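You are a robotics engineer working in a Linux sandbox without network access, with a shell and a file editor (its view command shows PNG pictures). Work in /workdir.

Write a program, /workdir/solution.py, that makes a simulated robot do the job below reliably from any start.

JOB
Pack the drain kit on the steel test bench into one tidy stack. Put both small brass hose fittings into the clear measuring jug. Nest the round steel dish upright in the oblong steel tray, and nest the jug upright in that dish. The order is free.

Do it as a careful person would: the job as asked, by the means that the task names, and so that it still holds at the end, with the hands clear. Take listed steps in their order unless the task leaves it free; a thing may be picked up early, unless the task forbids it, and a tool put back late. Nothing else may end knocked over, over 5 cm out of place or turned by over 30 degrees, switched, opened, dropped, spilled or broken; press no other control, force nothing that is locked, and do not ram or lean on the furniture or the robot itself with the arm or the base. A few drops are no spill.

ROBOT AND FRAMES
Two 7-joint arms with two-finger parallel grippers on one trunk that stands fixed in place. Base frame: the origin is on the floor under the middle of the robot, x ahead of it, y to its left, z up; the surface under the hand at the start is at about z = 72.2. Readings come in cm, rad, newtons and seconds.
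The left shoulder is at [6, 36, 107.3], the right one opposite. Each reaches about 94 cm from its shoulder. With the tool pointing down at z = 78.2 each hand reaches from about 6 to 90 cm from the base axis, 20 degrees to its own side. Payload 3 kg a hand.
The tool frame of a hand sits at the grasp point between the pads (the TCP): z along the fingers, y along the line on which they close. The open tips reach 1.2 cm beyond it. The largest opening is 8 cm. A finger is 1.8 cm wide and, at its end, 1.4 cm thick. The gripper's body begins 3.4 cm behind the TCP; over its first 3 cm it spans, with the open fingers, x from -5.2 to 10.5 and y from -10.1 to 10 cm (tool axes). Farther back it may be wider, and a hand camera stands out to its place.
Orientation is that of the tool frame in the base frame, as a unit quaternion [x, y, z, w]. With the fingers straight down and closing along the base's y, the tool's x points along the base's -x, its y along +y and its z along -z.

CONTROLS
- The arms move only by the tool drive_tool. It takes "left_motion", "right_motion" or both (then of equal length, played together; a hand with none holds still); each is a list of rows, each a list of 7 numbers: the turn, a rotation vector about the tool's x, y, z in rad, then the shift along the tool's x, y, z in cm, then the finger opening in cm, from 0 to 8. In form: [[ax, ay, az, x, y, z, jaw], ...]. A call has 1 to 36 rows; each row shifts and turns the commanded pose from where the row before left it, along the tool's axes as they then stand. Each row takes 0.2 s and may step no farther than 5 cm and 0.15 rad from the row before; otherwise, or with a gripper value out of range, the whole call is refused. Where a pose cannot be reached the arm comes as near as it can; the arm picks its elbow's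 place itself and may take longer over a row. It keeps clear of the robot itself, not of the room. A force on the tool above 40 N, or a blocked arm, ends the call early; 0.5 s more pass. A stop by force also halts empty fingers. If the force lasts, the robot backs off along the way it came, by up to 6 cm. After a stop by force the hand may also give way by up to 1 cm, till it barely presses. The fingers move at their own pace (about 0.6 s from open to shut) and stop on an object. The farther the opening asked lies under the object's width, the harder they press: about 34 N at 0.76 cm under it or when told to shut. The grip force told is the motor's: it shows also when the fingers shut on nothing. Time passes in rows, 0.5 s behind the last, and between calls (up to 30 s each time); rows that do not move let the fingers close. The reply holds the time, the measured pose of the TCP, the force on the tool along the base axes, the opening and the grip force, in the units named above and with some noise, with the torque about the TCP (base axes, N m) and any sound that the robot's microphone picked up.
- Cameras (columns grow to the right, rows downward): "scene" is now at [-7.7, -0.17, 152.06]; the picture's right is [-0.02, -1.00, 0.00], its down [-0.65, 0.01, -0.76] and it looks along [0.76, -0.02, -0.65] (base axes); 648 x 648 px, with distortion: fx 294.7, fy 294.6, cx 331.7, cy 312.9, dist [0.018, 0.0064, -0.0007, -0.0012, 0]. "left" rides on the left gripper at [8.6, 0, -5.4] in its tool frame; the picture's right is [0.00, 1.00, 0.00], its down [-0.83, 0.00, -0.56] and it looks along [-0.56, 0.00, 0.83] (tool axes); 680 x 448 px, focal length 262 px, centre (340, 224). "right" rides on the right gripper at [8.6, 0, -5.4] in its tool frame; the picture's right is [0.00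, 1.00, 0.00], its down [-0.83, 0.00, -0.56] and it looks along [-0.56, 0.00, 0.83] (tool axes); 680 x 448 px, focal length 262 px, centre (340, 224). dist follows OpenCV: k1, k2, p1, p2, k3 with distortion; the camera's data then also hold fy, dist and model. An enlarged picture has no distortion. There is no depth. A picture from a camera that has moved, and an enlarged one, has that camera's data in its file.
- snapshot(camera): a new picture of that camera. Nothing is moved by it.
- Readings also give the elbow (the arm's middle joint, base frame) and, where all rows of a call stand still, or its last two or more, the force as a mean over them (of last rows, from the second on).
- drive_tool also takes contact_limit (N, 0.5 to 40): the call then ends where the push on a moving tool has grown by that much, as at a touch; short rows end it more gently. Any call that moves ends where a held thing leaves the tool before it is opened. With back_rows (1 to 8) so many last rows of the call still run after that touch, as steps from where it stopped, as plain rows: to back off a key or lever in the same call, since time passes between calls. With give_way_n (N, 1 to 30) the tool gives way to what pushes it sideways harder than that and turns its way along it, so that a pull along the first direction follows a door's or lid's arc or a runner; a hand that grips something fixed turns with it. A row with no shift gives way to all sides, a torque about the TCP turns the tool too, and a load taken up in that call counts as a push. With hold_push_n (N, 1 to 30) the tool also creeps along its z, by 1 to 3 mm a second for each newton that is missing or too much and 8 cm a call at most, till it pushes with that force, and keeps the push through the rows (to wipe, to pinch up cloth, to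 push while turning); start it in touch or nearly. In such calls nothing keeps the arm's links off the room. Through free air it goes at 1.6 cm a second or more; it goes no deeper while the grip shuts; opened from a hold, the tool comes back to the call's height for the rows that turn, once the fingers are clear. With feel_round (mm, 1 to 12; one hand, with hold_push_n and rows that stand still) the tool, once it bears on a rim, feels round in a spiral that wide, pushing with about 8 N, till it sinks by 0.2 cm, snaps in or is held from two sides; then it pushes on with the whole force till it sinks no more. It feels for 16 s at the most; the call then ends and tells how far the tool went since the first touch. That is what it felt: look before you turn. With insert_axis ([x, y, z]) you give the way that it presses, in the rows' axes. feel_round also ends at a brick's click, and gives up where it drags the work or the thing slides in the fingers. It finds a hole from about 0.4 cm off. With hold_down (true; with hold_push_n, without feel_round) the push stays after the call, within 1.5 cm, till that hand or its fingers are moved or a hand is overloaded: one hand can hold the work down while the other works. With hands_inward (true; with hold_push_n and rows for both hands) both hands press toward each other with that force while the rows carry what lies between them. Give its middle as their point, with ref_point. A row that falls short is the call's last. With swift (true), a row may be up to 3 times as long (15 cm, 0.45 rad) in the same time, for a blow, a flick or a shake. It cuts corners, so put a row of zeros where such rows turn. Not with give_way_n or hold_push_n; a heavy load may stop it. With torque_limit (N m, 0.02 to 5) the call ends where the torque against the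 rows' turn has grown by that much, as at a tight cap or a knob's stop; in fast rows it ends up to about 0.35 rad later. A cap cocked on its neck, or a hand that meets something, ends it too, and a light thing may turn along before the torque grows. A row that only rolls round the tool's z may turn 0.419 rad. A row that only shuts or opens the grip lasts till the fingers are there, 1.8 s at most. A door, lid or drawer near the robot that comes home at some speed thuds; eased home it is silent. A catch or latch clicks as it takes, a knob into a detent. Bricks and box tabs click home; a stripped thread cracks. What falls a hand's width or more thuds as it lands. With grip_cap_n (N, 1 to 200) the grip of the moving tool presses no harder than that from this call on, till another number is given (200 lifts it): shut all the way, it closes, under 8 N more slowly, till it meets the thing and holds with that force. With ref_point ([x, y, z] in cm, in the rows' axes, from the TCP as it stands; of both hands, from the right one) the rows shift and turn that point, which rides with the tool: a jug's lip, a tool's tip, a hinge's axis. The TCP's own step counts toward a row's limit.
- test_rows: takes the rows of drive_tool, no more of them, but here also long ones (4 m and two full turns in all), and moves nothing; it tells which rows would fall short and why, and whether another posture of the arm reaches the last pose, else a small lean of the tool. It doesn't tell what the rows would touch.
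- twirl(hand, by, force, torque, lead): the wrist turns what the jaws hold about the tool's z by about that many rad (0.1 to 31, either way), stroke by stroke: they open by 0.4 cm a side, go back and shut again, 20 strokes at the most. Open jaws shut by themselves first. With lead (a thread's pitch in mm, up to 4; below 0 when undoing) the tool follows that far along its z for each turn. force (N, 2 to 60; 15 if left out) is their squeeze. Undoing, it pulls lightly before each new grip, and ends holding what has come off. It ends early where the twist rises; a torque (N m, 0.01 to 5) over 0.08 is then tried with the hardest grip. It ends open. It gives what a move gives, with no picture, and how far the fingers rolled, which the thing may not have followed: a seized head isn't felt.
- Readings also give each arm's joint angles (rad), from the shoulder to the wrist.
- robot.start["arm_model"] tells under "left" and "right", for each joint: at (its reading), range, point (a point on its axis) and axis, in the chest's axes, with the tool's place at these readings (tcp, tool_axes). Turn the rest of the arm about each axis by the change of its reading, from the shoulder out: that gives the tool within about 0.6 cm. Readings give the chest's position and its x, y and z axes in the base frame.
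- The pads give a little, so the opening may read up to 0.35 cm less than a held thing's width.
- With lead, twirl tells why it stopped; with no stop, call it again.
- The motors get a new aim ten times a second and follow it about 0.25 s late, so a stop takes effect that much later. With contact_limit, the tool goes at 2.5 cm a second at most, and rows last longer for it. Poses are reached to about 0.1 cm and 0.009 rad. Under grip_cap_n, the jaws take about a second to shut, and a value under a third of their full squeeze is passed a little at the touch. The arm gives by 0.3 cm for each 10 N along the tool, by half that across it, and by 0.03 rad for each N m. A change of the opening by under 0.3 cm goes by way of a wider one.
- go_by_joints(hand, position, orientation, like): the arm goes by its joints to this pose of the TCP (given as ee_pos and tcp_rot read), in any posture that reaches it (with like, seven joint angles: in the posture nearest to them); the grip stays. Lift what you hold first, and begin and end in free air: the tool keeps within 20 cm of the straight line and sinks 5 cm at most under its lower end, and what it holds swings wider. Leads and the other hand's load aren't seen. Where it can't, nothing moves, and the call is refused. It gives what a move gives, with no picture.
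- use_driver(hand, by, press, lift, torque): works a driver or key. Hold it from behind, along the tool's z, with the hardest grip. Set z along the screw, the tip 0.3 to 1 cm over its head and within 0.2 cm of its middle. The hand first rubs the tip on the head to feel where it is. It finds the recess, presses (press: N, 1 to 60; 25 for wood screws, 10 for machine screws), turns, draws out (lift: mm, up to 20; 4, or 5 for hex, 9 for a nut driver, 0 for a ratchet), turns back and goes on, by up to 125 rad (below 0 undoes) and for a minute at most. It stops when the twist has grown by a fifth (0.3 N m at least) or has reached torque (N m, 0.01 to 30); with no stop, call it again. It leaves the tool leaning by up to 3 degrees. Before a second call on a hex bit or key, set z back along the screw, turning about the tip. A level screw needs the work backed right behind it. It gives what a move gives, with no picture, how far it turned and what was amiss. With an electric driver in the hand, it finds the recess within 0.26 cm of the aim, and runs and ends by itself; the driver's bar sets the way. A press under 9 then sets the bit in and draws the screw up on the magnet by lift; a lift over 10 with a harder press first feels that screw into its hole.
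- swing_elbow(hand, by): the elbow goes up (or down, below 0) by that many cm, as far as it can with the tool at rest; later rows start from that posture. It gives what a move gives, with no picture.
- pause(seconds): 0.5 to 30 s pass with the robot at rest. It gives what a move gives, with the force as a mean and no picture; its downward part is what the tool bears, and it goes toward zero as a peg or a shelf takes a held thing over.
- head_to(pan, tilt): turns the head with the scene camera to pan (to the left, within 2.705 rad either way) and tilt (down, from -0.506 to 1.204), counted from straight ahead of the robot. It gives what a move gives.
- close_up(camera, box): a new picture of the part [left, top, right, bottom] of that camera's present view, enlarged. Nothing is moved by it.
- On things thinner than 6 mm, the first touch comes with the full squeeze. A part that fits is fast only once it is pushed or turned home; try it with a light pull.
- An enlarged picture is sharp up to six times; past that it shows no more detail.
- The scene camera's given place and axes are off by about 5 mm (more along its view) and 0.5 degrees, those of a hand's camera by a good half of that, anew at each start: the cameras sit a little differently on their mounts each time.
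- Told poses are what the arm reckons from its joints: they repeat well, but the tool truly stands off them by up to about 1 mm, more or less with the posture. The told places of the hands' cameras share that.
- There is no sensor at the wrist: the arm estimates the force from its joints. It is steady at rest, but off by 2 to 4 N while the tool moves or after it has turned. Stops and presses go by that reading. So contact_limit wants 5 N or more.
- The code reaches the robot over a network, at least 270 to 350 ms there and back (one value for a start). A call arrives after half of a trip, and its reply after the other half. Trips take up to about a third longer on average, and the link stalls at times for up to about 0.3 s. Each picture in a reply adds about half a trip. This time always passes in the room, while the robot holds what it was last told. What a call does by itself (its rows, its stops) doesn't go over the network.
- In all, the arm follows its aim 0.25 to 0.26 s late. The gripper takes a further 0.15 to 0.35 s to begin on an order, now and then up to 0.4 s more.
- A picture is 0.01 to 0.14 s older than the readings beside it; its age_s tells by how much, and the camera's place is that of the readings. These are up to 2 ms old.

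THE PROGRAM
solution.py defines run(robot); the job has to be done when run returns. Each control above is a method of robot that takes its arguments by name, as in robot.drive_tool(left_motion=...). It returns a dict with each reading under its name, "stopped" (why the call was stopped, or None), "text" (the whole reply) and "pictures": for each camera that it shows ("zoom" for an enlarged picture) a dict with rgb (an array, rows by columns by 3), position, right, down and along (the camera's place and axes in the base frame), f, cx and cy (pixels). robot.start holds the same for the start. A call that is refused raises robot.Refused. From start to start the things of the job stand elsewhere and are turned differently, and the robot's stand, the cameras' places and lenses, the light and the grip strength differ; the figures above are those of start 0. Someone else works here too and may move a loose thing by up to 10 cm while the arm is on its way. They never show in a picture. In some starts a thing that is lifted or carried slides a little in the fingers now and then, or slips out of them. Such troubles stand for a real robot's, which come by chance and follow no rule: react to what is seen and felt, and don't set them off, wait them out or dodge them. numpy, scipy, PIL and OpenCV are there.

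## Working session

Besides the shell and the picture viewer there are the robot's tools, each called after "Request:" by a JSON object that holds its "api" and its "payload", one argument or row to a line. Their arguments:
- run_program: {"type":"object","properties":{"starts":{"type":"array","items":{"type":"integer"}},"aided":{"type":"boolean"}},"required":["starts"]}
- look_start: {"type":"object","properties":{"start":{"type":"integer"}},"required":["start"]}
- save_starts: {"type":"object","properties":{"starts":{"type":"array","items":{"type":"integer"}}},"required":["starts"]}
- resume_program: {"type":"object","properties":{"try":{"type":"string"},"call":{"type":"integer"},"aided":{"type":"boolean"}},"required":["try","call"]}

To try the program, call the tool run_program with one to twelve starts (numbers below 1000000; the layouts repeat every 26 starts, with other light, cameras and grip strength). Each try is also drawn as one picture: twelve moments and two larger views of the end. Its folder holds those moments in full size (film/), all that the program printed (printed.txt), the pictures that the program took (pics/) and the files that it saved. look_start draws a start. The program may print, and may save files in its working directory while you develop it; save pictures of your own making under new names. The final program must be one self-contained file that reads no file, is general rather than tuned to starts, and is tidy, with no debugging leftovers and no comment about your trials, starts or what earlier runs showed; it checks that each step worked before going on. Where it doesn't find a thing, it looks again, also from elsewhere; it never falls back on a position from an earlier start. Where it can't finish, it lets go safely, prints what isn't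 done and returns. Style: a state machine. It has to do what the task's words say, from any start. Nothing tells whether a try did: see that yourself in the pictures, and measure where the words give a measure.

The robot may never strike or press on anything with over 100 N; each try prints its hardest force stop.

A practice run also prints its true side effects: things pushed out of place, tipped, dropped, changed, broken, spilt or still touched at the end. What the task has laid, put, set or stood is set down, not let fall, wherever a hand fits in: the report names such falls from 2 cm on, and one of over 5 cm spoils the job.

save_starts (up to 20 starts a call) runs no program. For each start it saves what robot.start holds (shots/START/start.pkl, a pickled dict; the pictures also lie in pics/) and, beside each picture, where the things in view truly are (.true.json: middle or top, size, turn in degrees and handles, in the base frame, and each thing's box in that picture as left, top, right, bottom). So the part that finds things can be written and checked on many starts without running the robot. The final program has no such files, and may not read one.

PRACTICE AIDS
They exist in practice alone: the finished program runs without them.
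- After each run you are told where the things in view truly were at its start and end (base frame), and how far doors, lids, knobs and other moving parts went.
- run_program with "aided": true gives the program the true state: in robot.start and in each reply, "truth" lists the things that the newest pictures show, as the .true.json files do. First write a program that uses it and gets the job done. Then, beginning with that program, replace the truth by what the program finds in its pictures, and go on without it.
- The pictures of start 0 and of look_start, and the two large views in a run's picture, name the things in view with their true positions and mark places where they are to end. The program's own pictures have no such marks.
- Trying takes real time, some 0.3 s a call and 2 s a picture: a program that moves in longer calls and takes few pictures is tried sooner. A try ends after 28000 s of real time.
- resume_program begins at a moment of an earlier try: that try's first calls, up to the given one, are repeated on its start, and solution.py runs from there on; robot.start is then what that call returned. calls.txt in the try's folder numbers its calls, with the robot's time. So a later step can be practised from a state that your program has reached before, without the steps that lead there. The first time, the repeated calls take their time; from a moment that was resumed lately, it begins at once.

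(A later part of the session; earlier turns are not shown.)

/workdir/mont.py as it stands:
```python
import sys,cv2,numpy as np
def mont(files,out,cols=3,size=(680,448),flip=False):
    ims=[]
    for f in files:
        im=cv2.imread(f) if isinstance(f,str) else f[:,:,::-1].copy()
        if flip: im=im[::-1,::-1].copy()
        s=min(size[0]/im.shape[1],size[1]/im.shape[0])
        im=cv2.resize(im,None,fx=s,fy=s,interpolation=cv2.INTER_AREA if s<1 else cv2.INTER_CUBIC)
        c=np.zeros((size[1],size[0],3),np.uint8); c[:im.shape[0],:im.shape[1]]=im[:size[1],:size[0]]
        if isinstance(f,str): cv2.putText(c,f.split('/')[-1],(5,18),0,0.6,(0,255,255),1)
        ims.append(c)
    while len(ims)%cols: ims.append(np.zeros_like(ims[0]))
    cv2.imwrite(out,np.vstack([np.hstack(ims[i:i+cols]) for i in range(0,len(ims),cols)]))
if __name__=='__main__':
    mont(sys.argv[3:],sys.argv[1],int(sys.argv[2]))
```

```bash
cd /workdir; cat parts/4_find.py parts/7_scene.py
```

```text
# ---------------------------------------------------------------- finding outlines in pictures

def search(shape, views, chart, count=3, slack=0.5):
    """The best few upright poses of a shape on a chart, by the match of edge directions."""
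    rows, columns = chart.points.shape[:2]
    margin = int(max(length(level[:, :2]).max() for level in shape.levels) / chart.cell)
    size = [fft.next_fast_len(n + margin) for n in (rows, columns)]
    cues = shape.cues()
    spectra = [fft.fft2(ndimage.gaussian_filter(sum(field(chart, view, level[0, 2]) for view in views),
                                                slack / chart.cell), size) for level, field, _ in cues]
    best, best_yaw = np.full((rows, columns), -np.inf), np.zeros((rows, columns))
    for yaw in shape.yaws:
        product = 0
        for (level, _, multiple), spectrum in zip(cues, spectra):
            spots = np.round(level[:, :3] @ turn("z", yaw).T / chart.cell).astype(int)
            across = np.radians(heading(level[:, 3:].T) + yaw + 90)
            template = np.zeros(size, np.complex64)
            np.add.at(template, (spots[:, 1], spots[:, 0]), np.exp(1j * multiple * across))
            product = product + spectrum * fft.fft2(template).conj()
        score = fft.ifft2(product).real[:rows, :columns]
        best_yaw[score > best] = yaw
        best = np.maximum(best, score)
    peaks = np.argwhere(best == ndimage.maximum_filter(best, size=int(6 * slack / chart.cell) | 1))
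    peaks = sorted(map(tuple, peaks), key=lambda cell: -best[cell])[:count]
    return [Pose(chart.points[cell], chart.frame.R @ turn("z", best_yaw[cell])) for cell in peaks]


def probe(shape, pose, view, reach):
    """Looks across each projected edge point, up to reach cm away, for an edge that runs the same way.

    Gives the points, their normals in the picture, the edges' offsets, their strengths and the pixels per cm.
    """
    edges = shape.edges(pose.inverse() @ view.eye)
    points = pose @ edges[:, :3]
    pixels = view.project(points)
    along = view.project(points + 0.05 * edges[:, 3:] @ pose.R.T) - pixels
    seen = view.shows(pixels) & (view.depth(points) > 2)
    if seen.sum() < 3:
        return None
    points, pixels, along = points[seen], pixels[seen], along[seen]
    along /= np.maximum(length(along), 1e-9)[:, None]
    normal = along[:, ::-1] * [1, -1]
    scale = view.focal[0] / view.depth(points)
    step = np.maximum(reach * scale / 10, 0.5)[:, None, None, None]
    stride = np.clip(0.1 * scale, 0.7, 2.5)[:, None, None, None]
    patch = view.sample(view.grey, pixels[:, None, None]
                        + np.arange(-20, 21)[:, None, None] * step * normal[:, None, None]
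                        + np.arange(-3, 4)[:, None] * stride * along[:, None, None])
    slope = ndimage.gaussian_filter1d(patch.mean(axis=2), 1.3, axis=1, order=1)
    power = ndimage.gaussian_filter1d(slope ** 2, 1.6, axis=1)
    noise = (0.2 * view.grain) ** 2
    strength = power / (power + 2 * ndimage.gaussian_filter1d(power, 7, axis=1) + 3 * noise)
    index = np.arange(10, 31)
    peak = index[np.argmax((strength * power ** 0.1)[:, index] * np.exp(-((index - 20) / 14) ** 2), axis=1)]
    before, at, after = (power[np.arange(len(peak)), peak + k] for k in (-1, 0, 1))
    shift = np.clip(0.5 * (after - before) / np.maximum(2 * at - before - after, 1e-9), -1, 1)
    offset = (peak - 20 + shift) * step[:, 0, 0, 0]
    return points, normal, offset, strength[np.arange(len(peak)), peak], scale


AS_TOLD = (0.4, 0.4, 0.4, 0.3, 0.3, 0.3)
ON_BENCH = (3, 3, 0.25, 0.3, 0.3, 20)
SEATED = (1, 1, 0.3, 1, 1, 20)
IN_HAND = (0.5, 0.5, 0.5, 8, 8, 8)
LOOSE = (3, 3, 3, 15, 15, 20)
WIDE, CLOSE, NARROW = (1.2, 0.8, 0.5, 0.3, 0.2), (0.6, 0.4, 0.3, 0.2), (0.5, 0.3, 0.2)


@dataclass
class Match:
    pose: Pose
    share: float
    seen: float

    @property
    def score(self):
        return self.share * min(1.0, self.seen / 0.7)


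def fit(shape, guess, views, spread=ON_BENCH, reaches=WIDE, pivot=(0, 0, 0)):
    """Pulls a shape's edges on to the pictures' edges.

    spread is the doubt in the x, y and z of a pivot on the thing, and in the turns about it.
    """
    pose = guess
    doubt = np.concatenate([spread[:3], np.radians(spread[3:])])
    for reach in np.repeat(reaches, 2):
        rows, misses, trust = [], [], []
        for points, normal, offset, strength, scale, view in (
                (*found, view) for view in views if (found := probe(shape, pose, view, reach))):
            pull = np.stack([((view.project(points + 0.01 * axis) - view.project(points)) * normal).sum(axis=1)
                             for axis in np.eye(3)], axis=1) / 0.01
            unit = np.maximum(0.35 * reach * scale, 1.0)
            rows.append(np.hstack([pull, np.cross(points - pose @ pivot, pull)]) / unit[:, None])
            misses.append(offset / unit)
            trust.append(np.clip(strength / 0.4, 0, 1) ** 2)
        if not rows:
            return Match(guess, 0.0, 0.0)
        rows, misses, trust = np.vstack(rows), np.concatenate(misses), np.concatenate(trust)
        drift = np.concatenate([pose @ pivot - guess @ pivot, guess.rotvec_to(pose)])
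        change, weight = np.zeros(6), trust
        for _ in range(4):
            change = np.linalg.solve(0.3 * rows.T @ (rows * weight[:, None]) + np.diag(doubt ** -2),
                                     0.3 * rows.T @ (misses * weight) - drift / doubt ** 2)
            weight = trust / (1 + (misses - rows @ change) ** 2) ** 2
        pose = (pose @ Pose(pivot)).shifted(change[:3]).turned(change[3:]) @ Pose(pivot).inverse()
    total = len(shape.edges(pose.inverse() @ views[0].eye))
    stretches = np.array([part.mean() for part in np.array_split(weight, min(10, len(weight)))])
    return Match(pose, float(np.exp(np.log(stretches + 0.1).mean()) - 0.1), len(weight) / total)


# ---------------------------------------------------------------- finding things by colour

def bench_tone(view, bench):
    """The warmth, redness and lightness of the bare bench top in this picture."""
    points = bench @ lattice(np.arange(2, BENCH.depth, 1.5), np.arange(2 - BENCH.half_width, BENCH.half_width, 1.5), [0])
    pixels = view.project(points[view.depth(points) > 1])
    pixels = pixels[view.without(*BENCH.motor_at(bench)).shows(pixels)] if len(pixels) else pixels
    if len(pixels) < 10:
        raise Mishap("the bench top does not show")
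    tones = np.stack([view.sample(layer, pixels) for layer in (view.warmth, view.redness, view.grey)], axis=1)
    low, high = np.percentile(tones[:, 0], (50, 85))
    return np.median(tones[(tones[:, 0] >= low) & (tones[:, 0] <= high)], axis=0)


def brass_cells(view, chart, bench, height):
    """Where on the chart the picture shows brass, and how much warmer than the bench it is everywhere.

    In the shade brass looks redder, and a glint looks white: both count where they join plain brass.
    """
    warmth, redness, light = bench_tone(view, bench)
    pixels = chart.pixels(view, height)
    warmer, redder = view.sample(view.warmth, pixels) - warmth, view.sample(view.redness, pixels) - redness
    plain = (warmer > 0.13) & (redder < 0.55 * warmer)
    possible = ((warmer > 0.13) & (redder < warmer)) | (view.sample(view.grey, pixels) > 2 * light)
    core = ndimage.binary_opening(plain & (warmer > 0.2))
    return (plain | ndimage.binary_dilation(core, iterations=int(0.7 / chart.cell), mask=possible)) & view.shows(pixels), warmer


def brass_spots(view, chart, bench, height=1.6):
    """The middle and the width of each patch of brass, as if it lay at that height over the chart.

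    Orange plastic is far warmer than brass. The brass ends of other tools are thinner than a fitting and join
    something black: such patches count as narrower.
    """
    brass, warmer = brass_cells(view, chart, bench, height)
    span = int(1.1 / chart.cell)
    black = (warmer < -0.17) & view.without(*BENCH.motor_at(bench)).shows(chart.pixels(view, height))
    by_black = ndimage.binary_dilation(ndimage.binary_erosion(black, iterations=span), iterations=2 * span + 2)
    brass = ndimage.binary_opening(ndimage.binary_closing(brass, iterations=2), iterations=2)
    spots = []
    for outline in cv2.findContours(np.uint8(brass), cv2.RETR_EXTERNAL, cv2.CHAIN_APPROX_SIMPLE)[0]:
        patch = cv2.fillConvexPoly(np.zeros(brass.shape, np.uint8), cv2.convexHull(outline), 1) > 0
        width, extent = np.sort(cv2.minAreaRect(outline)[1]) * chart.cell
        middle = np.average(chart.points[patch], axis=0, weights=length(chart.points[patch] + height * UP - view.eye) ** -3)
        compact = extent * min(1.0, 1.4 * view.steepness(middle + height * UP)) < 10
        if np.percentile(warmer[patch], 75) > 0.2 and np.percentile(warmer[patch], 90) < 0.58 and compact:
            spots.append((middle, width - min(0.6, 10 * by_black[patch].mean())))
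    return spots


def find_clutter(views, bench):
    """Points on the other things that lie about: those that look black or gaudy from every side."""
    chart = Chart(bench, (1, 1 - BENCH.half_width), (BENCH.depth, BENCH.half_width), 1.0)
    strange = []
    for view in views:
        warmth, redness, light = bench_tone(view, bench)
        mask = ((view.warmth < warmth - 0.17) & (view.grey < 0.9 * light)) | (view.redness > redness + 0.09)
        strange.append(np.float32(ndimage.binary_closing(ndimage.binary_opening(mask), iterations=3)))
    points, layer = [], True
    for height in range(1, 11):
        pixels = [chart.pixels(view, height) for view in views]
        shown = np.array([view.shows(at) for view, at in zip(views, pixels)])
        plain = np.array([view.sample(mask, at) < 0.5 for view, mask, at in zip(views, strange, pixels)])
        layer = layer & ~(plain & shown).any(axis=0) & (shown.sum(axis=0) >= 2)
        layer = ndimage.binary_opening(layer, np.ones((2, 2)))
        points.append(chart.points[layer] + height * UP)
    return np.vstack(points)


# ---------------------------------------------------------------- keeping track of the things

def on_bench(pose):
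    return pose.tilt < 5 and pose.height < 1.0


class Scene:
    """What is known of the bench and the things on it, and the looking that keeps it up to date."""
    FITTING_WIDTH = 2.3

    def __init__(self, link, arms):
        self.link, self.arms = link, arms
        self.bench, self.clutter = None, NO_POINTS
        self.tray, self.dish, self.jug = Thing("tray", TRAY), Thing("dish", DISH), Thing("jug", JUG)
        self.vessels = [self.jug, self.dish, self.tray]
        self.loose_fittings = []
        self.doubtful = []             # lesser patches of brass, which may be fittings as well
        self.lookalikes = []           # places where a close look showed no fitting
        self.brass_middle = np.zeros(3)        # the middle of the fittings in the jug, in its frame

    def room(self, near=(), without=(), unsure=()):
        things = [thing for thing in self.vessels + self.loose_fittings if thing.pose and thing not in without]
        return Room(self.bench, self.arms, self.clutter, [thing for thing in things if thing in near],
                    [thing for thing in things if thing not in near], unsure)

    def stacked_with(self, thing):
        return [thing] + [vessel for vessel in self.vessels if vessel is not thing and apart(vessel.pose, thing.pose) < 5]

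    def view(self, picture, camera):
        """A picture with the robot's own arms masked out."""
        view = next((arm.own_view(picture) for arm in self.arms if arm.side == camera), None) or View(picture)
        for arm in self.arms:
            fingers = [arm.pose @ corners(box) for box in finger_boxes(arm.gap)]
            view = view.without(*(fingers if arm.side == camera else arm.solids()))
        return view

    def snapshot(self, camera):
        return self.view(self.link.call("snapshot", camera=camera)["pictures"][camera], camera)

    def close_up(self, arm, thing, margin=2.5):
        box = arm.box_around(np.vstack([thing.skin + offset for offset in ring(margin, 0, 6)]))
        if box is None:
            return self.snapshot(arm.side)
        return self.view(self.link.call("close_up", camera=arm.side, box=box)["pictures"]["zoom"], arm.side)

    def uncovered(self, view, thing):
        """The view without what may hide a vessel: the motor, and for the tray also the dish."""
        covers = [self.dish.skin] if thing is self.tray and self.dish.pose else []
        return view.without(*BENCH.motor_at(self.bench), *covers)

    def find_bench(self, views):
        guess = search(BENCH, views, Chart(standing((0, 0)), (-20, -140), (160, 160), 1.0), 1, 1.0)[0]
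        return self.settle_bench(guess, views)

    def settle_bench(self, guess, views):
        """Refines the bench's pose; tells whether the pictures bear it out."""
        matches = {slide: fit(BENCH, guess @ Pose([0, slide, 0]), views, (2, 3, 0.1, 0.1, 0.1, 2), (2.5, 1.5, 1, 0.7))
                   for slide in (-8, -4, 0, 4, 8)}
        best = matches[max(matches, key=lambda slide: matches[slide].share - 0.005 * abs(slide))]
        self.bench = standing(best.pose.p, best.pose.yaw)
        return best.share > BENCH.good_share

    def in_dish(self, pose):
        return bool(self.dish.pose and apart(pose, self.dish.pose) < DISH.radius - 2)

    def resting(self, place, yaw=0.0):
        """The pose of a fitting that stands at that place: on the bench, or in the dish."""
        return standing(place, yaw, self.dish.seat.height if self.in_dish(Pose(place)) else 0.0)

    def expected(self, thing):
        """Where a vessel is likely to be: where it was, or settled into the vessel under it."""
        if thing.pose is None:
            return []
        if thing is self.jug and self.in_dish(thing.pose):
            within = self.dish.pose.inverse() @ thing.pose
            return [self.dish.pose @ Pose([*within.p[:2], DISH.seat], turn("z", within.yaw))]
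        if thing is self.dish and self.tray.pose and apart(thing.pose, self.tray.pose) < 5:
            slipped = [self.tray.pose @ Pose([1.8 * side, 0, 1.35], turn("y", -14 * side)) for side in (1, -1)]
            return [thing.pose, *slipped, *(self.tray.seat @ Pose(R=turn("x", rocked)) for rocked in (0, -7, 7))]
        return [thing.pose]

    def match(self, thing, view, guesses):
        """The best fit from any of these guesses; what nearly stands on the bench is taken to stand there.

        The dish may also lie at any slant, if that fits clearly better.
        """
        tries = [(guess, ON_BENCH if on_bench(guess) else SEATED, 0.0) for guess in guesses]
        tries += [(guess, LOOSE, 0.05) for guess in guesses if thing is self.dish]
        best = max(((fit(thing.shape, guess, [view], spread, reaches), handicap)
                    for guess, spread, handicap in tries for reaches in (WIDE, NARROW)),
                   key=lambda entry: entry[0].score - entry[1])[0]
        if on_bench(best.pose):
            best = fit(thing.shape, standing(best.pose.p, best.pose.yaw), [view], ON_BENCH, NARROW)
            best.pose = standing(best.pose.p, best.pose.yaw)
        return best

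    def search_near(self, thing, view, distance):
        heights = {0.0} if on_bench(thing.pose) else {0.0, min(thing.pose.height, 4.0)}
        half = np.full(2, distance + thing.shape.reach)
        return [pose for height in heights
                for pose in search(thing.shape, [view], Chart(standing(thing.pose.p, 0, height), -half, half, 0.3), 3, 0.4)]

    def confirm(self, arm, thing, afresh=False):
        """Looks closely where a vessel should be; tells whether it is there, and takes over its pose if so."""
        view = self.uncovered(self.close_up(arm, thing), thing)
        match = self.match(thing, view, self.expected(thing) + (self.search_near(thing, view, 3) if afresh else []))
        faint = thing is self.jug and self.in_dish(match.pose) and not on_bench(match.pose)
        found = match.share > thing.shape.good_share * (0.65 if faint else 1) and match.seen > 0.2
        if found:
            thing.pose = match.pose
        return found

    def pick_out(self, thing, candidates):
        """Has the arms look closely at their likeliest candidates for a vessel until one holds up."""
        known = thing.pose
        for arm, match in sorted(candidates, key=lambda candidate: -candidate[1].score)[:3]:
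            thing.pose = match.pose
            if self.confirm(arm, thing, afresh=True):
                return
        thing.pose = known
        raise Mishap(f"the {thing.name} is not to be seen")

    def glance(self, arm, thing):
        return self.confirm_fitting(arm, thing) if thing in self.loose_fittings else self.confirm(arm, thing)

    def look(self, arm, thing):
        """Finds a thing where it should be or somewhere around there."""
        if self.glance(arm, thing):
            return
        if thing in self.loose_fittings:
            self.lookalikes.append(thing.pose)
            raise Mishap("no fitting shows there from close by")
        view = self.uncovered(self.snapshot(arm.side), thing)
        self.pick_out(thing, [(arm, self.match(thing, view, [guess])) for guess in self.search_near(thing, view, 14)])

    @staticmethod
    def fit_in_hand(arm, thing, hold, view):
        """A vessel may have drooped, swung about the pads or slid down since it was held so."""
        def merit(match):
            found = match.pose.inverse() @ arm.pose
            return match.share - 0.25 * length(hold.rotvec_to(found)) - 0.03 * length(found.p - hold.p)

        changes = np.vstack([lattice([0], (0, -2, 2, -6, 6, -12, 12), (0, 0.7, 1.4)), lattice((-2, 2, -5, 5), [0], [0])])
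        holds = [hold.shifted(slide * UP) @ Pose(R=turn("xy", (droop, swing))) for droop, swing, slide in changes]
        best = max((fit(thing.shape, arm.pose @ held.inverse(), [view], IN_HAND, CLOSE, held.p) for held in holds), key=merit)
        if best.share < 0.75 * thing.shape.good_share:
            raise Mishap(f"the {thing.name} does not hang in the hand as it should")
        thing.pose = best.pose

    def look_in_hand(self, arm, thing, hold):
        thing.pose = arm.pose @ hold.inverse()
        self.fit_in_hand(arm, thing, hold, self.close_up(arm, thing))
        risen = (thing.pose @ hold.p - arm.pose.p) @ UP
        thing.pose = thing.pose.shifted(-max(0, risen - 0.3) * UP)

    def perch_for(self, arm, hold):
        """The tool pose that sets the held dish level on the middle of the tray, both measured in one picture."""
        view = self.snapshot(arm.side)
        self.fit_in_hand(arm, self.dish, hold, view)
        tray = fit(TRAY, self.tray.pose, [view.without(self.dish.skin)], ON_BENCH, CLOSE)
        if tray.share < 0.35:
            raise Mishap("the tray does not show under the dish")
        return Pose(tray.pose.p + TRAY.seat * UP, self.dish.pose.levelled().R) @ self.dish.pose.inverse() @ arm.pose

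    def brass(self, view, chart):
        """The place and the width of each patch of brass outside the jug that might be a fitting."""
        inside = JUG.foot_radius + 2 * self.jug.pose.height
        return [(Thing("fitting", UNION, self.resting(place)), width) for place, width in brass_spots(view, chart, self.bench)
                if width > 1.4 and apart(Pose(place), self.jug.pose) > inside]

    def letdowns(self, spot):
        return sum(apart(spot.pose, place) < 3 for place in self.lookalikes)

    def outline_fitting(self, arm, spot):
        """The best fit of either fitting's outline to a patch of brass, and which of them that is."""
        view, chart = self.close_up(arm, spot), Chart(spot.pose, (-3.5, -3.5), (3.5, 3.5), 0.08)
        return max(((fit(shape, guess, [view], reaches=(0.3, 0.2, 0.12)), shape) for shape in (UNION, NIPPLE)
                    for guess in search(shape, [view], chart, 2, 0.15)), key=lambda entry: entry[0].score)

    def confirm_fitting(self, arm, fitting):
        """Takes the nearest brass that has a fitting's outline or, as when it lies on its side, at least its width.

        A camera that is low down shows no useful outline, and tells the distance only roughly.
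        """
        view, others = self.snapshot(arm.side), [other for other in self.loose_fittings if other is not fitting]
        spots = self.brass(view, Chart(Pose(fitting.pose.p), (-15, -15), (15, 15), 0.12))
        for spot, width in sorted(spots, key=lambda entry: apart(entry[0].pose, fitting.pose))[:3]:
            place = spot.pose.p
            if any(apart(spot.pose, other.pose) < 2.5 for other in others):
                continue
            if view.steepness(place + 1.6 * UP) > 0.47:
                match, shape = self.outline_fitting(arm, spot)
                if match.score > shape.good_share and apart(match.pose, spot.pose) < 1.8:
                    fitting.shape, fitting.pose = shape, self.resting(match.pose.p, match.pose.yaw)
                    return True
            else:
                sight = toward(heading(place - view.eye))
                place = place - np.clip((place - fitting.pose.p) @ sight, -1, 1) * sight
            if width > self.FITTING_WIDTH:
                fitting.pose = self.resting(place, fitting.pose.yaw)
                return True
        return False

    def look_into_jug(self, arm):
        """Tells how many fittings show on the jug's floor, and notes where they lie."""
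        chart = Chart(Pose(self.jug.pose.p), (-6, -6), (6, 6), 0.1)
        brass = brass_cells(self.snapshot(arm.side), chart, self.bench, 2.0)[0] & (length(chart.points - self.jug.pose.p) < 6)
        brass = ndimage.binary_fill_holes(ndimage.binary_opening(brass, iterations=2))
        count = int(np.digitize(brass.sum() * chart.cell ** 2, (3, 12.5)))
        if count:
            self.brass_middle = self.jug.pose.levelled().inverse() @ chart.points[brass].mean(axis=0)
        return count

    def survey(self, overview):
        """Finds everything anew with both hands' cameras; overview is a picture from the head."""
        views = {arm: self.snapshot(arm.side) for arm in self.arms}
        if not self.settle_bench(self.bench, list(views.values())):
            self.bench = None
            raise Mishap("the bench is not where it seemed to be")
        chart = Chart(self.bench, (-8, -84), (65, 84), 0.4)
        for thing in (self.dish, self.tray, self.jug):
            clear = {arm: self.uncovered(view, thing) for arm, view in views.items()}
            guesses = self.expected(thing) + search(thing.shape, clear.values(), chart, 4)
            self.pick_out(thing, [max(((arm, self.match(thing, view, [guess])) for arm, view in clear.items()),
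                                      key=lambda candidate: candidate[1].score) for guess in guesses])
        chart = Chart(self.bench, (-2, -BENCH.half_width), (BENCH.depth - 6, BENCH.half_width), 0.15)
        self.loose_fittings, self.doubtful = [], []
        for spot, width in sorted((entry for view in views.values() for entry in self.brass(view, chart)), key=lambda entry: -entry[1]):
            if all(apart(spot.pose, other.pose) > 3 for other in self.loose_fittings + self.doubtful):
                (self.loose_fittings if width > self.FITTING_WIDTH and not self.letdowns(spot) else self.doubtful).append(spot)
        self.doubtful.sort(key=self.letdowns)
        clutter = find_clutter([view.without(*BENCH.motor_at(self.bench)) for view in (*views.values(), overview)], self.bench)
        known = np.vstack([self.bench @ BENCH.skin, *(thing.skin for thing in self.vessels + self.loose_fittings)])
        self.clutter = clutter[KDTree(known).query(clutter)[0] > 2]
```

```bash
cd /workdir; ls runs/039_start66 runs/039_start66/film runs/039_start66/pics | head -80; cat dev.py; cat debug.py
```

```text
runs/039_start66:
calls.txt
dbg.txt
film
film.png
fits.pkl
log.pkl
pics
printed.txt
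solution.py
start.pkl

runs/039_start66/film:
00_0s.png
01_19s.png
02_42s.png
03_64s.png
04_87s.png
05_115s.png
06_146s.png
07_173s.png
08_220s.png
09_270s.png
10_325s.png
11_363s.png

runs/039_start66/pics:
000_left.json
000_left.png
000_right.json
000_right.png
000_scene.json
000_scene.png
007_left.json
007_left.png
008_right.json
008_right.png
009_zoom.json
009_zoom.png
010_zoom.json
010_zoom.png
012_zoom.json
012_zoom.png
019_left.json
019_left.png
020_zoom.json
020_zoom.png
023_left.json
023_left.png
024_zoom.json
024_zoom.png
032_zoom.json
032_zoom.png
037_left.json
037_left.png
049_right.json
049_right.png
050_zoom.json
050_zoom.png
053_right.json
053_right.png
054_zoom.json
054_zoom.png
076_right.json
076_right.png
077_zoom.json
077_zoom.png
092_left.json
092_left.png
093_right.json
093_right.png
094_zoom.json
094_zoom.png
095_zoom.json
095_zoom.png
096_zoom.json
096_zoom.png
102_left.json
102_left.png
103_zoom.json
import glob,json,pickle,sys,time
src=''.join(open(f).read() for f in sorted(glob.glob('/workdir/parts/[0-9]*.py')))
exec(compile(src,'sol','exec'),globals())
from mont import mont
def load(i):
    s=pickle.load(open(f'/workdir/shots/{i}/start.pkl','rb')); th={}
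    for c in ['scene','left','right']:
        for t in json.load(open(f'/workdir/shots/{i}/pics/000_{c}.true.json'))['things']: th.setdefault(t['name'],t)
    return s,th
def pic(f):
    if f.endswith('.pkl'): return pickle.load(open(f,'rb'))['pic']
    p=json.load(open(f[:-4]+'.json')); p['rgb']=cv2.imread(f)[:,:,::-1].copy(); return p
def over(view,items,s=2,flip=True,gain=1.3):
    im=cv2.resize(np.clip(view.rgb*gain*(0.6+0.4*view.usable[...,None]),0,255).astype(np.uint8),None,fx=s,fy=s,interpolation=cv2.INTER_CUBIC)
    cols=[(255,0,0),(0,255,0),(0,128,255),(255,255,0),(255,0,255),(0,255,255)]
    for i,(sh,po) in enumerate(items):
        P=po@sh.edges(po.inverse()@view.eye)[:,:3] if isinstance(sh,Shape) else po@sh
        for u,v in view.project(P):
            if abs(u)<5000 and abs(v)<5000: cv2.circle(im,(int(round((u+.5)*s-.5)),int(round((v+.5)*s-.5))),1,cols[i%6],-1)
    return im[::-1,::-1].copy() if flip else im
def save(im,f='v/a.png'): cv2.imwrite(f,im[:,:,::-1])
def true_poses(th):
    o={}
    t=th.get('drip tray'); 
    if t: o['tray']=standing(t['top'],t['yaw'])
    t=th.get('steel parts dish')
    if t: o['dish']=standing(t['centre'],t['yaw'],t['centre'][2]-74.3)
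    t=th.get('jug')
    if t: o['jug']=standing(t['top'],t['yaw'],t['top'][2]-72.6)
    return o
np.set_printoptions(precision=2,suppress=True,linewidth=200)
SS=[(65,-58.8),(70,-58.8),(70,-38.8),(40,-58.8),(70,-53.8),(60,-38.8),(60,-58.8),(65,-53.8),(60,-58.8),(65,-48.8),(65,-48.8),(65,-53.8),(65,-48.8),(65,-53.8),(70,-53.8),(70,-58.8),(80.5,11.5),(60,-53.8),(65,-58.8),(65,-58.8),(70,-58.8),(60,-48.8),(70,-53.8),(50,-48.8),(70,-53.8),(65,-48.8)]
def true_bench(i):
    i%=26; return standing(SS[i],45 if i==16 else 0)@Pose([-14.1,24.8,0])
class FakeLink:
    def __init__(s,r): s.readings=r
def masked(p,r,cam):
    arms=[Arm(FakeLink(r),h) for h in('left','right')]
    sol=[]
    for a in arms: sol+= [a.pose@corners(b) for b in finger_boxes(a.gap)] if a.side==cam else a.solids()
    return View(p).without(*sol)
def survey(i):
    d=pickle.load(open(glob.glob(f'/workdir/runs/0[12][019]_start{i}/survey.pkl')[0],'rb')); s,th=load(i)
    V={k:masked(x['pic'],{**s,**x['r'],'pictures':s['pictures']},k) for k,x in d.items()}
    for c in('left','right','scene'): V['0'+c]=masked(s['pictures'][c],s,c)
    return V,th
def runlog(run):
    return {e[0]:e for e in pickle.load(open(f'/workdir/runs/{run}/log.pkl','rb'))}
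_ARMS={}
def run_arms(run):
    """arms of that run's start (calibrated), with a link whose readings can be set"""
    if run not in _ARMS:
        i=int(run.split('start')[1]); s,_=load(i if i<46 else i%26)
        if i>=46: s={**s,'pictures':{c:pic(f'/workdir/runs/{run}/pics/000_{c}.png') for c in('left','right')},**pickle.load(open(f'/workdir/runs/{run}/start.pkl','rb'))}
        link=FakeLink(dict(s)); _ARMS[run]=[Arm(link,h) for h in('left','right')]
    return _ARMS[run]
def logged(run,n,L=None):
    """view, arm, truth of picture call n"""
    L=L or runlog(run); _,control,a,r,pics=L[n]; k=list(pics)[0]
    F=sorted([f for f in glob.glob(f'/workdir/runs/{run}/pics/*.png') if not f.split('/')[-1].startswith('000')],key=lambda f:int(f.split('/')[-1].split('_')[0]))
    f=F[sorted(L).index(n)]
    p=dict(pics[k]); p['rgb']=cv2.imread(f)[:,:,::-1].copy()
    arms=[copy.copy(x) for x in run_arms(run)]; link=FakeLink({**arms[0].link.readings,**r})
    for x in arms: x.link=link
    cam=a['camera']
    return Scene(link,arms).view(p,cam),{x.side:x for x in arms}.get(cam),{t['name']:t for t in r.get('truth',[])}


# ======== debug only
import time as _time, pickle as _pickle
import builtins as _b
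def print(*a):
    s=' '.join(map(str,a))
    with open('dbg.txt','a') as f: f.write(s+'\n')
    if not s.startswith(('#','   ','the ')): _b.print(s[:110])
np.set_printoptions(precision=2,suppress=True,linewidth=200)
_T={}; _H=set(); _F=[]; _N=[0]; _LOG=[]
def _fmt(p): return f"{p.p} y{p.yaw:.0f} t{p.tilt:.1f}"
def _true(name):
    t=_T.get({'tray':'drip tray','dish':'steel parts dish','jug':'jug'}.get(name,name))
    if not t: return None
    if name=='tray': return np.array(t['top'])-[0,0,0.4],t['yaw'],0
    if name=='dish': return np.array(t['centre'])-[0,0,2.1],t['yaw'],t['tilt']
    return np.array(t['top'])-[0,0,0.4],t['yaw'],_T.get('measuring jug',{}).get('tilt')
def _err(thing,pose=None):
    pose=pose or thing.pose
    if thing.name=='fitting':
        c=[_T[k] for k in _T if k.startswith('brass')]
        if not c: return ''
        t=min(c,key=lambda t:length(np.array(t['centre'])[:2]-pose.p[:2]))
        return f"{t['name'][11:]} err {pose.p[:2]-t['centre'][:2]} dyaw {(pose.yaw-t['yaw'])%60-30:.0f} tilt {t['tilt']}"
    t=_true(thing.name)
    if t is None: return ''
    p=pose@[0,0,2.1]-[0,0,2.1] if thing.name=='dish' else pose.p
    return f"err {p-t[0]} truetilt {t[2]}"+(f" dyaw {wrap(pose.yaw-t[1]):.1f}" if thing.name!='dish' else '')
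_call=Link.call
def _c(self,control,**a):
    _N[0]+=1
    r=_call(self,control,**a)
    for t in r.get('truth') or []:
        o=_T.get(t['name'])
        if o and 'centre' in t and length(np.subtract(o['centre'],t['centre']))>1.0 and t['name'] not in _H: print(f"   #{_N[0]} MOVED {t['name']} {o['centre']} -> {t['centre']} tilt {t.get('tilt')}")
        _T[t['name']]=t
    if control=='swing_elbow': print(f"   #{_N[0]} elbow {a['hand']} {r[a['hand']+'_joint angles']}")
    for l in r.get('text','').split('\n'):
        if 'leant' in l: print(f"#{_N[0]} TEXT {l[:200]}"); _b.print('TEXT',_N[0],l[:100])
    if 'left_elbow' in r and (r['left_elbow'][1]>52 or abs(r['left_joint angles'][2])>1.2 or abs(r['right_joint angles'][2])>1.2): print(f"   #{_N[0]} TWIST {r['left_elbow']} {r['left_joint angles'][2]} {r['right_joint angles'][2]}")
    for k,v in r.items():
        if ('short' in k or 'out of reach' in k) and control!='swing_elbow': print(f"   #{_N[0]} {control}: {k} {str(v)[:130]}")
    if r.get('pictures'):
        _LOG.append((_N[0],control,a,{k:v for k,v in self.readings.items() if k not in('pictures','text','arm_model')},{k:{kk:vv for kk,vv in p.items() if kk!='rgb'} for k,p in r['pictures'].items()}))
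        _pickle.dump(_LOG,open('log.pkl','wb')); _pickle.dump(_F,open('fits.pkl','wb'))
    return r
Link.call=_c
def _wrap(cls,name,after):
    f=getattr(cls,name)
    def g(self,*a,**k):
        r=f(self,*a,**k); after(self,r,*a,**k); return r
    g.__name__=name; setattr(cls,name,g)
_fit=fit; _last=[]
def fit(*a,**k):
    m=_fit(*a,**k); _F.append((_N[0],type(a[0]).__name__,a[1].p,a[1].R,a[3:],k,m.pose.p,m.pose.R,m.share,m.seen)); _last.append((a[0],m)); del _last[:-40]; return m
def _best(shape,n): 
    m=max([m for s,m in _last[-n:] if s is shape or (isinstance(s,Fitting) and isinstance(shape,Fitting))],key=lambda m:m.score,default=Match(None,0,0)); return f"sh {m.share:.2f} seen {m.seen:.2f}"
_wrap(Scene,'confirm',lambda s,r,arm,th,afresh=False: print(f"   #{_N[0]} confirm {th.name} {r} {_best(th.shape,1 if on_bench(th.pose) else 2 if th.shape is JUG else 16)} {_fmt(th.pose)} {_err(th)}"))
_wrap(Scene,'look_in_hand',lambda s,r,arm,th,hold: print(f"   #{_N[0]} in hand {th.name} {_best(th.shape,25)} {_fmt(th.pose)} {_err(th)} gap {arm.gap}"))
_wrap(Scene,'confirm_fitting',lambda s,r,arm,th: print(f"   #{_N[0]} fitting{'' if r else ' NOT'} {'U' if th.shape is UNION else 'N'} {_best(th.shape,4)} {th.pose.p[:2]} {_err(th)}"))
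_wrap(Scene,'settle_bench',lambda s,r,g,v: print(f"   #{_N[0]} bench {_best(BENCH,5)} {_fmt(s.bench)}"))
def _into(s,r,arm):
    o=''
    if _true('jug') and 'brass hose union' in _T and 'brass hose nipple' in _T: o='true '+str([((np.array(_T['brass hose '+k]['centre'])-_true('jug')[0])@turn('z',s.jug.pose.yaw))[:2] for k in('union','nipple')])
    print(f"   #{_N[0]} in jug {r} area {_A[0]:.1f} mid {s.brass_middle[:2]} {o}")
_wrap(Scene,'look_into_jug',_into)
_A=[0]; _dg=np.digitize
def _d(x,b,*a,**k): _A[0]=x; return _dg(x,b,*a,**k)
np.digitize=_d
_wrap(Scene,'survey',lambda s,r,o: print(f"   fittings {[(f.pose.p[:2],_err(f)) for f in s.loose_fittings]} doubtful {len(s.doubtful)} clutter {len(s.clutter)}"))
def _perch(s,r,arm,hold):
    d,t=Match(s.dish.pose,max(m.share for _,m in _last[-26:-1]),1),_last[-1][1]; rel=t.pose.inverse()@(d.pose@[0,0,2.1]); o=''
    if _true('tray') and _true('dish'):
        tt,dd=_true('tray'),_true('dish'); o=f"true {(dd[0]+[0,0,2.1]-tt[0])@turn('z',t.pose.yaw)} tilt {dd[2]}"
    print(f"   #{_N[0]} perch sh {d.share:.2f}/{t.share:.2f} seen {t.seen:.2f} rel {rel} tilt {d.pose.tilt:.1f} {o} cam {(t.pose.inverse()@(arm.pose@[8.6,0,-5.4]))} trayh {t.pose.height:.2f}")
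_wrap(Scene,'perch_for',_perch)
_td=Arm.touch_down
def _t(self,*a):
    F=[]; d=self.drive
    def dd(rows,**k): d(rows,**k); F.append(round(float(self.reading('mean force')[2]),1))
    self.drive=dd
    try: r=_td(self,*a)
    finally: del self.drive
    print(f"   touch {r} {F}"); return r
Arm.touch_down=_t
def _state(name):
    f=getattr(Job,name)
    def g(self):
        t=_time.process_time(); p=self.plan; o=''
        if p and name in('approach','grasp','carry','drop_in','perch','set_down'):
            o=f"{p.arm.side} cost {p.cost:.1f} {p.tool.p} lean {180-p.tool.tilt:.0f} yaw {heading(-p.tool.R[:,0]):.0f} jaw {p.jaw:.1f} j5 {p.angles[4]:.1f}"
        elif p: o=f"gap {p.arm.gap} F {p.arm.reading('contact_force')} at {p.arm.pose.p}"
        if name in('lift','slide_out'): _H.clear(); _H.update({'fitting':['brass hose union','brass hose nipple'],'jug':['brass hose union','brass hose nipple','measuring jug'],'dish':['steel parts dish'],'tray':['steel drip tray']}[self.thing.name])
        if name in('choose','recover'): _H.clear()
        if name=='wind_up': _pickle.dump(_F,open('fits.pkl','wb'))
        if name=='first_look':
            _pickle.dump({k:v for k,v in self.link.readings.items() if k!='pictures'},open('start.pkl','wb')); o=str([a.mount_error.p for a in self.arms])
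        print(f"#{_N[0]} t{self.link.readings['t']:.0f} {name} {o}")
        return f(self)
    g.__name__=name; setattr(Job,name,g)
for _n in 'first_look seek_bench survey choose count approach close_in grasp slide_out lift carry drop_in perch set_down release recover wind_up'.split():
    if hasattr(Job,_n): _state(_n)
```

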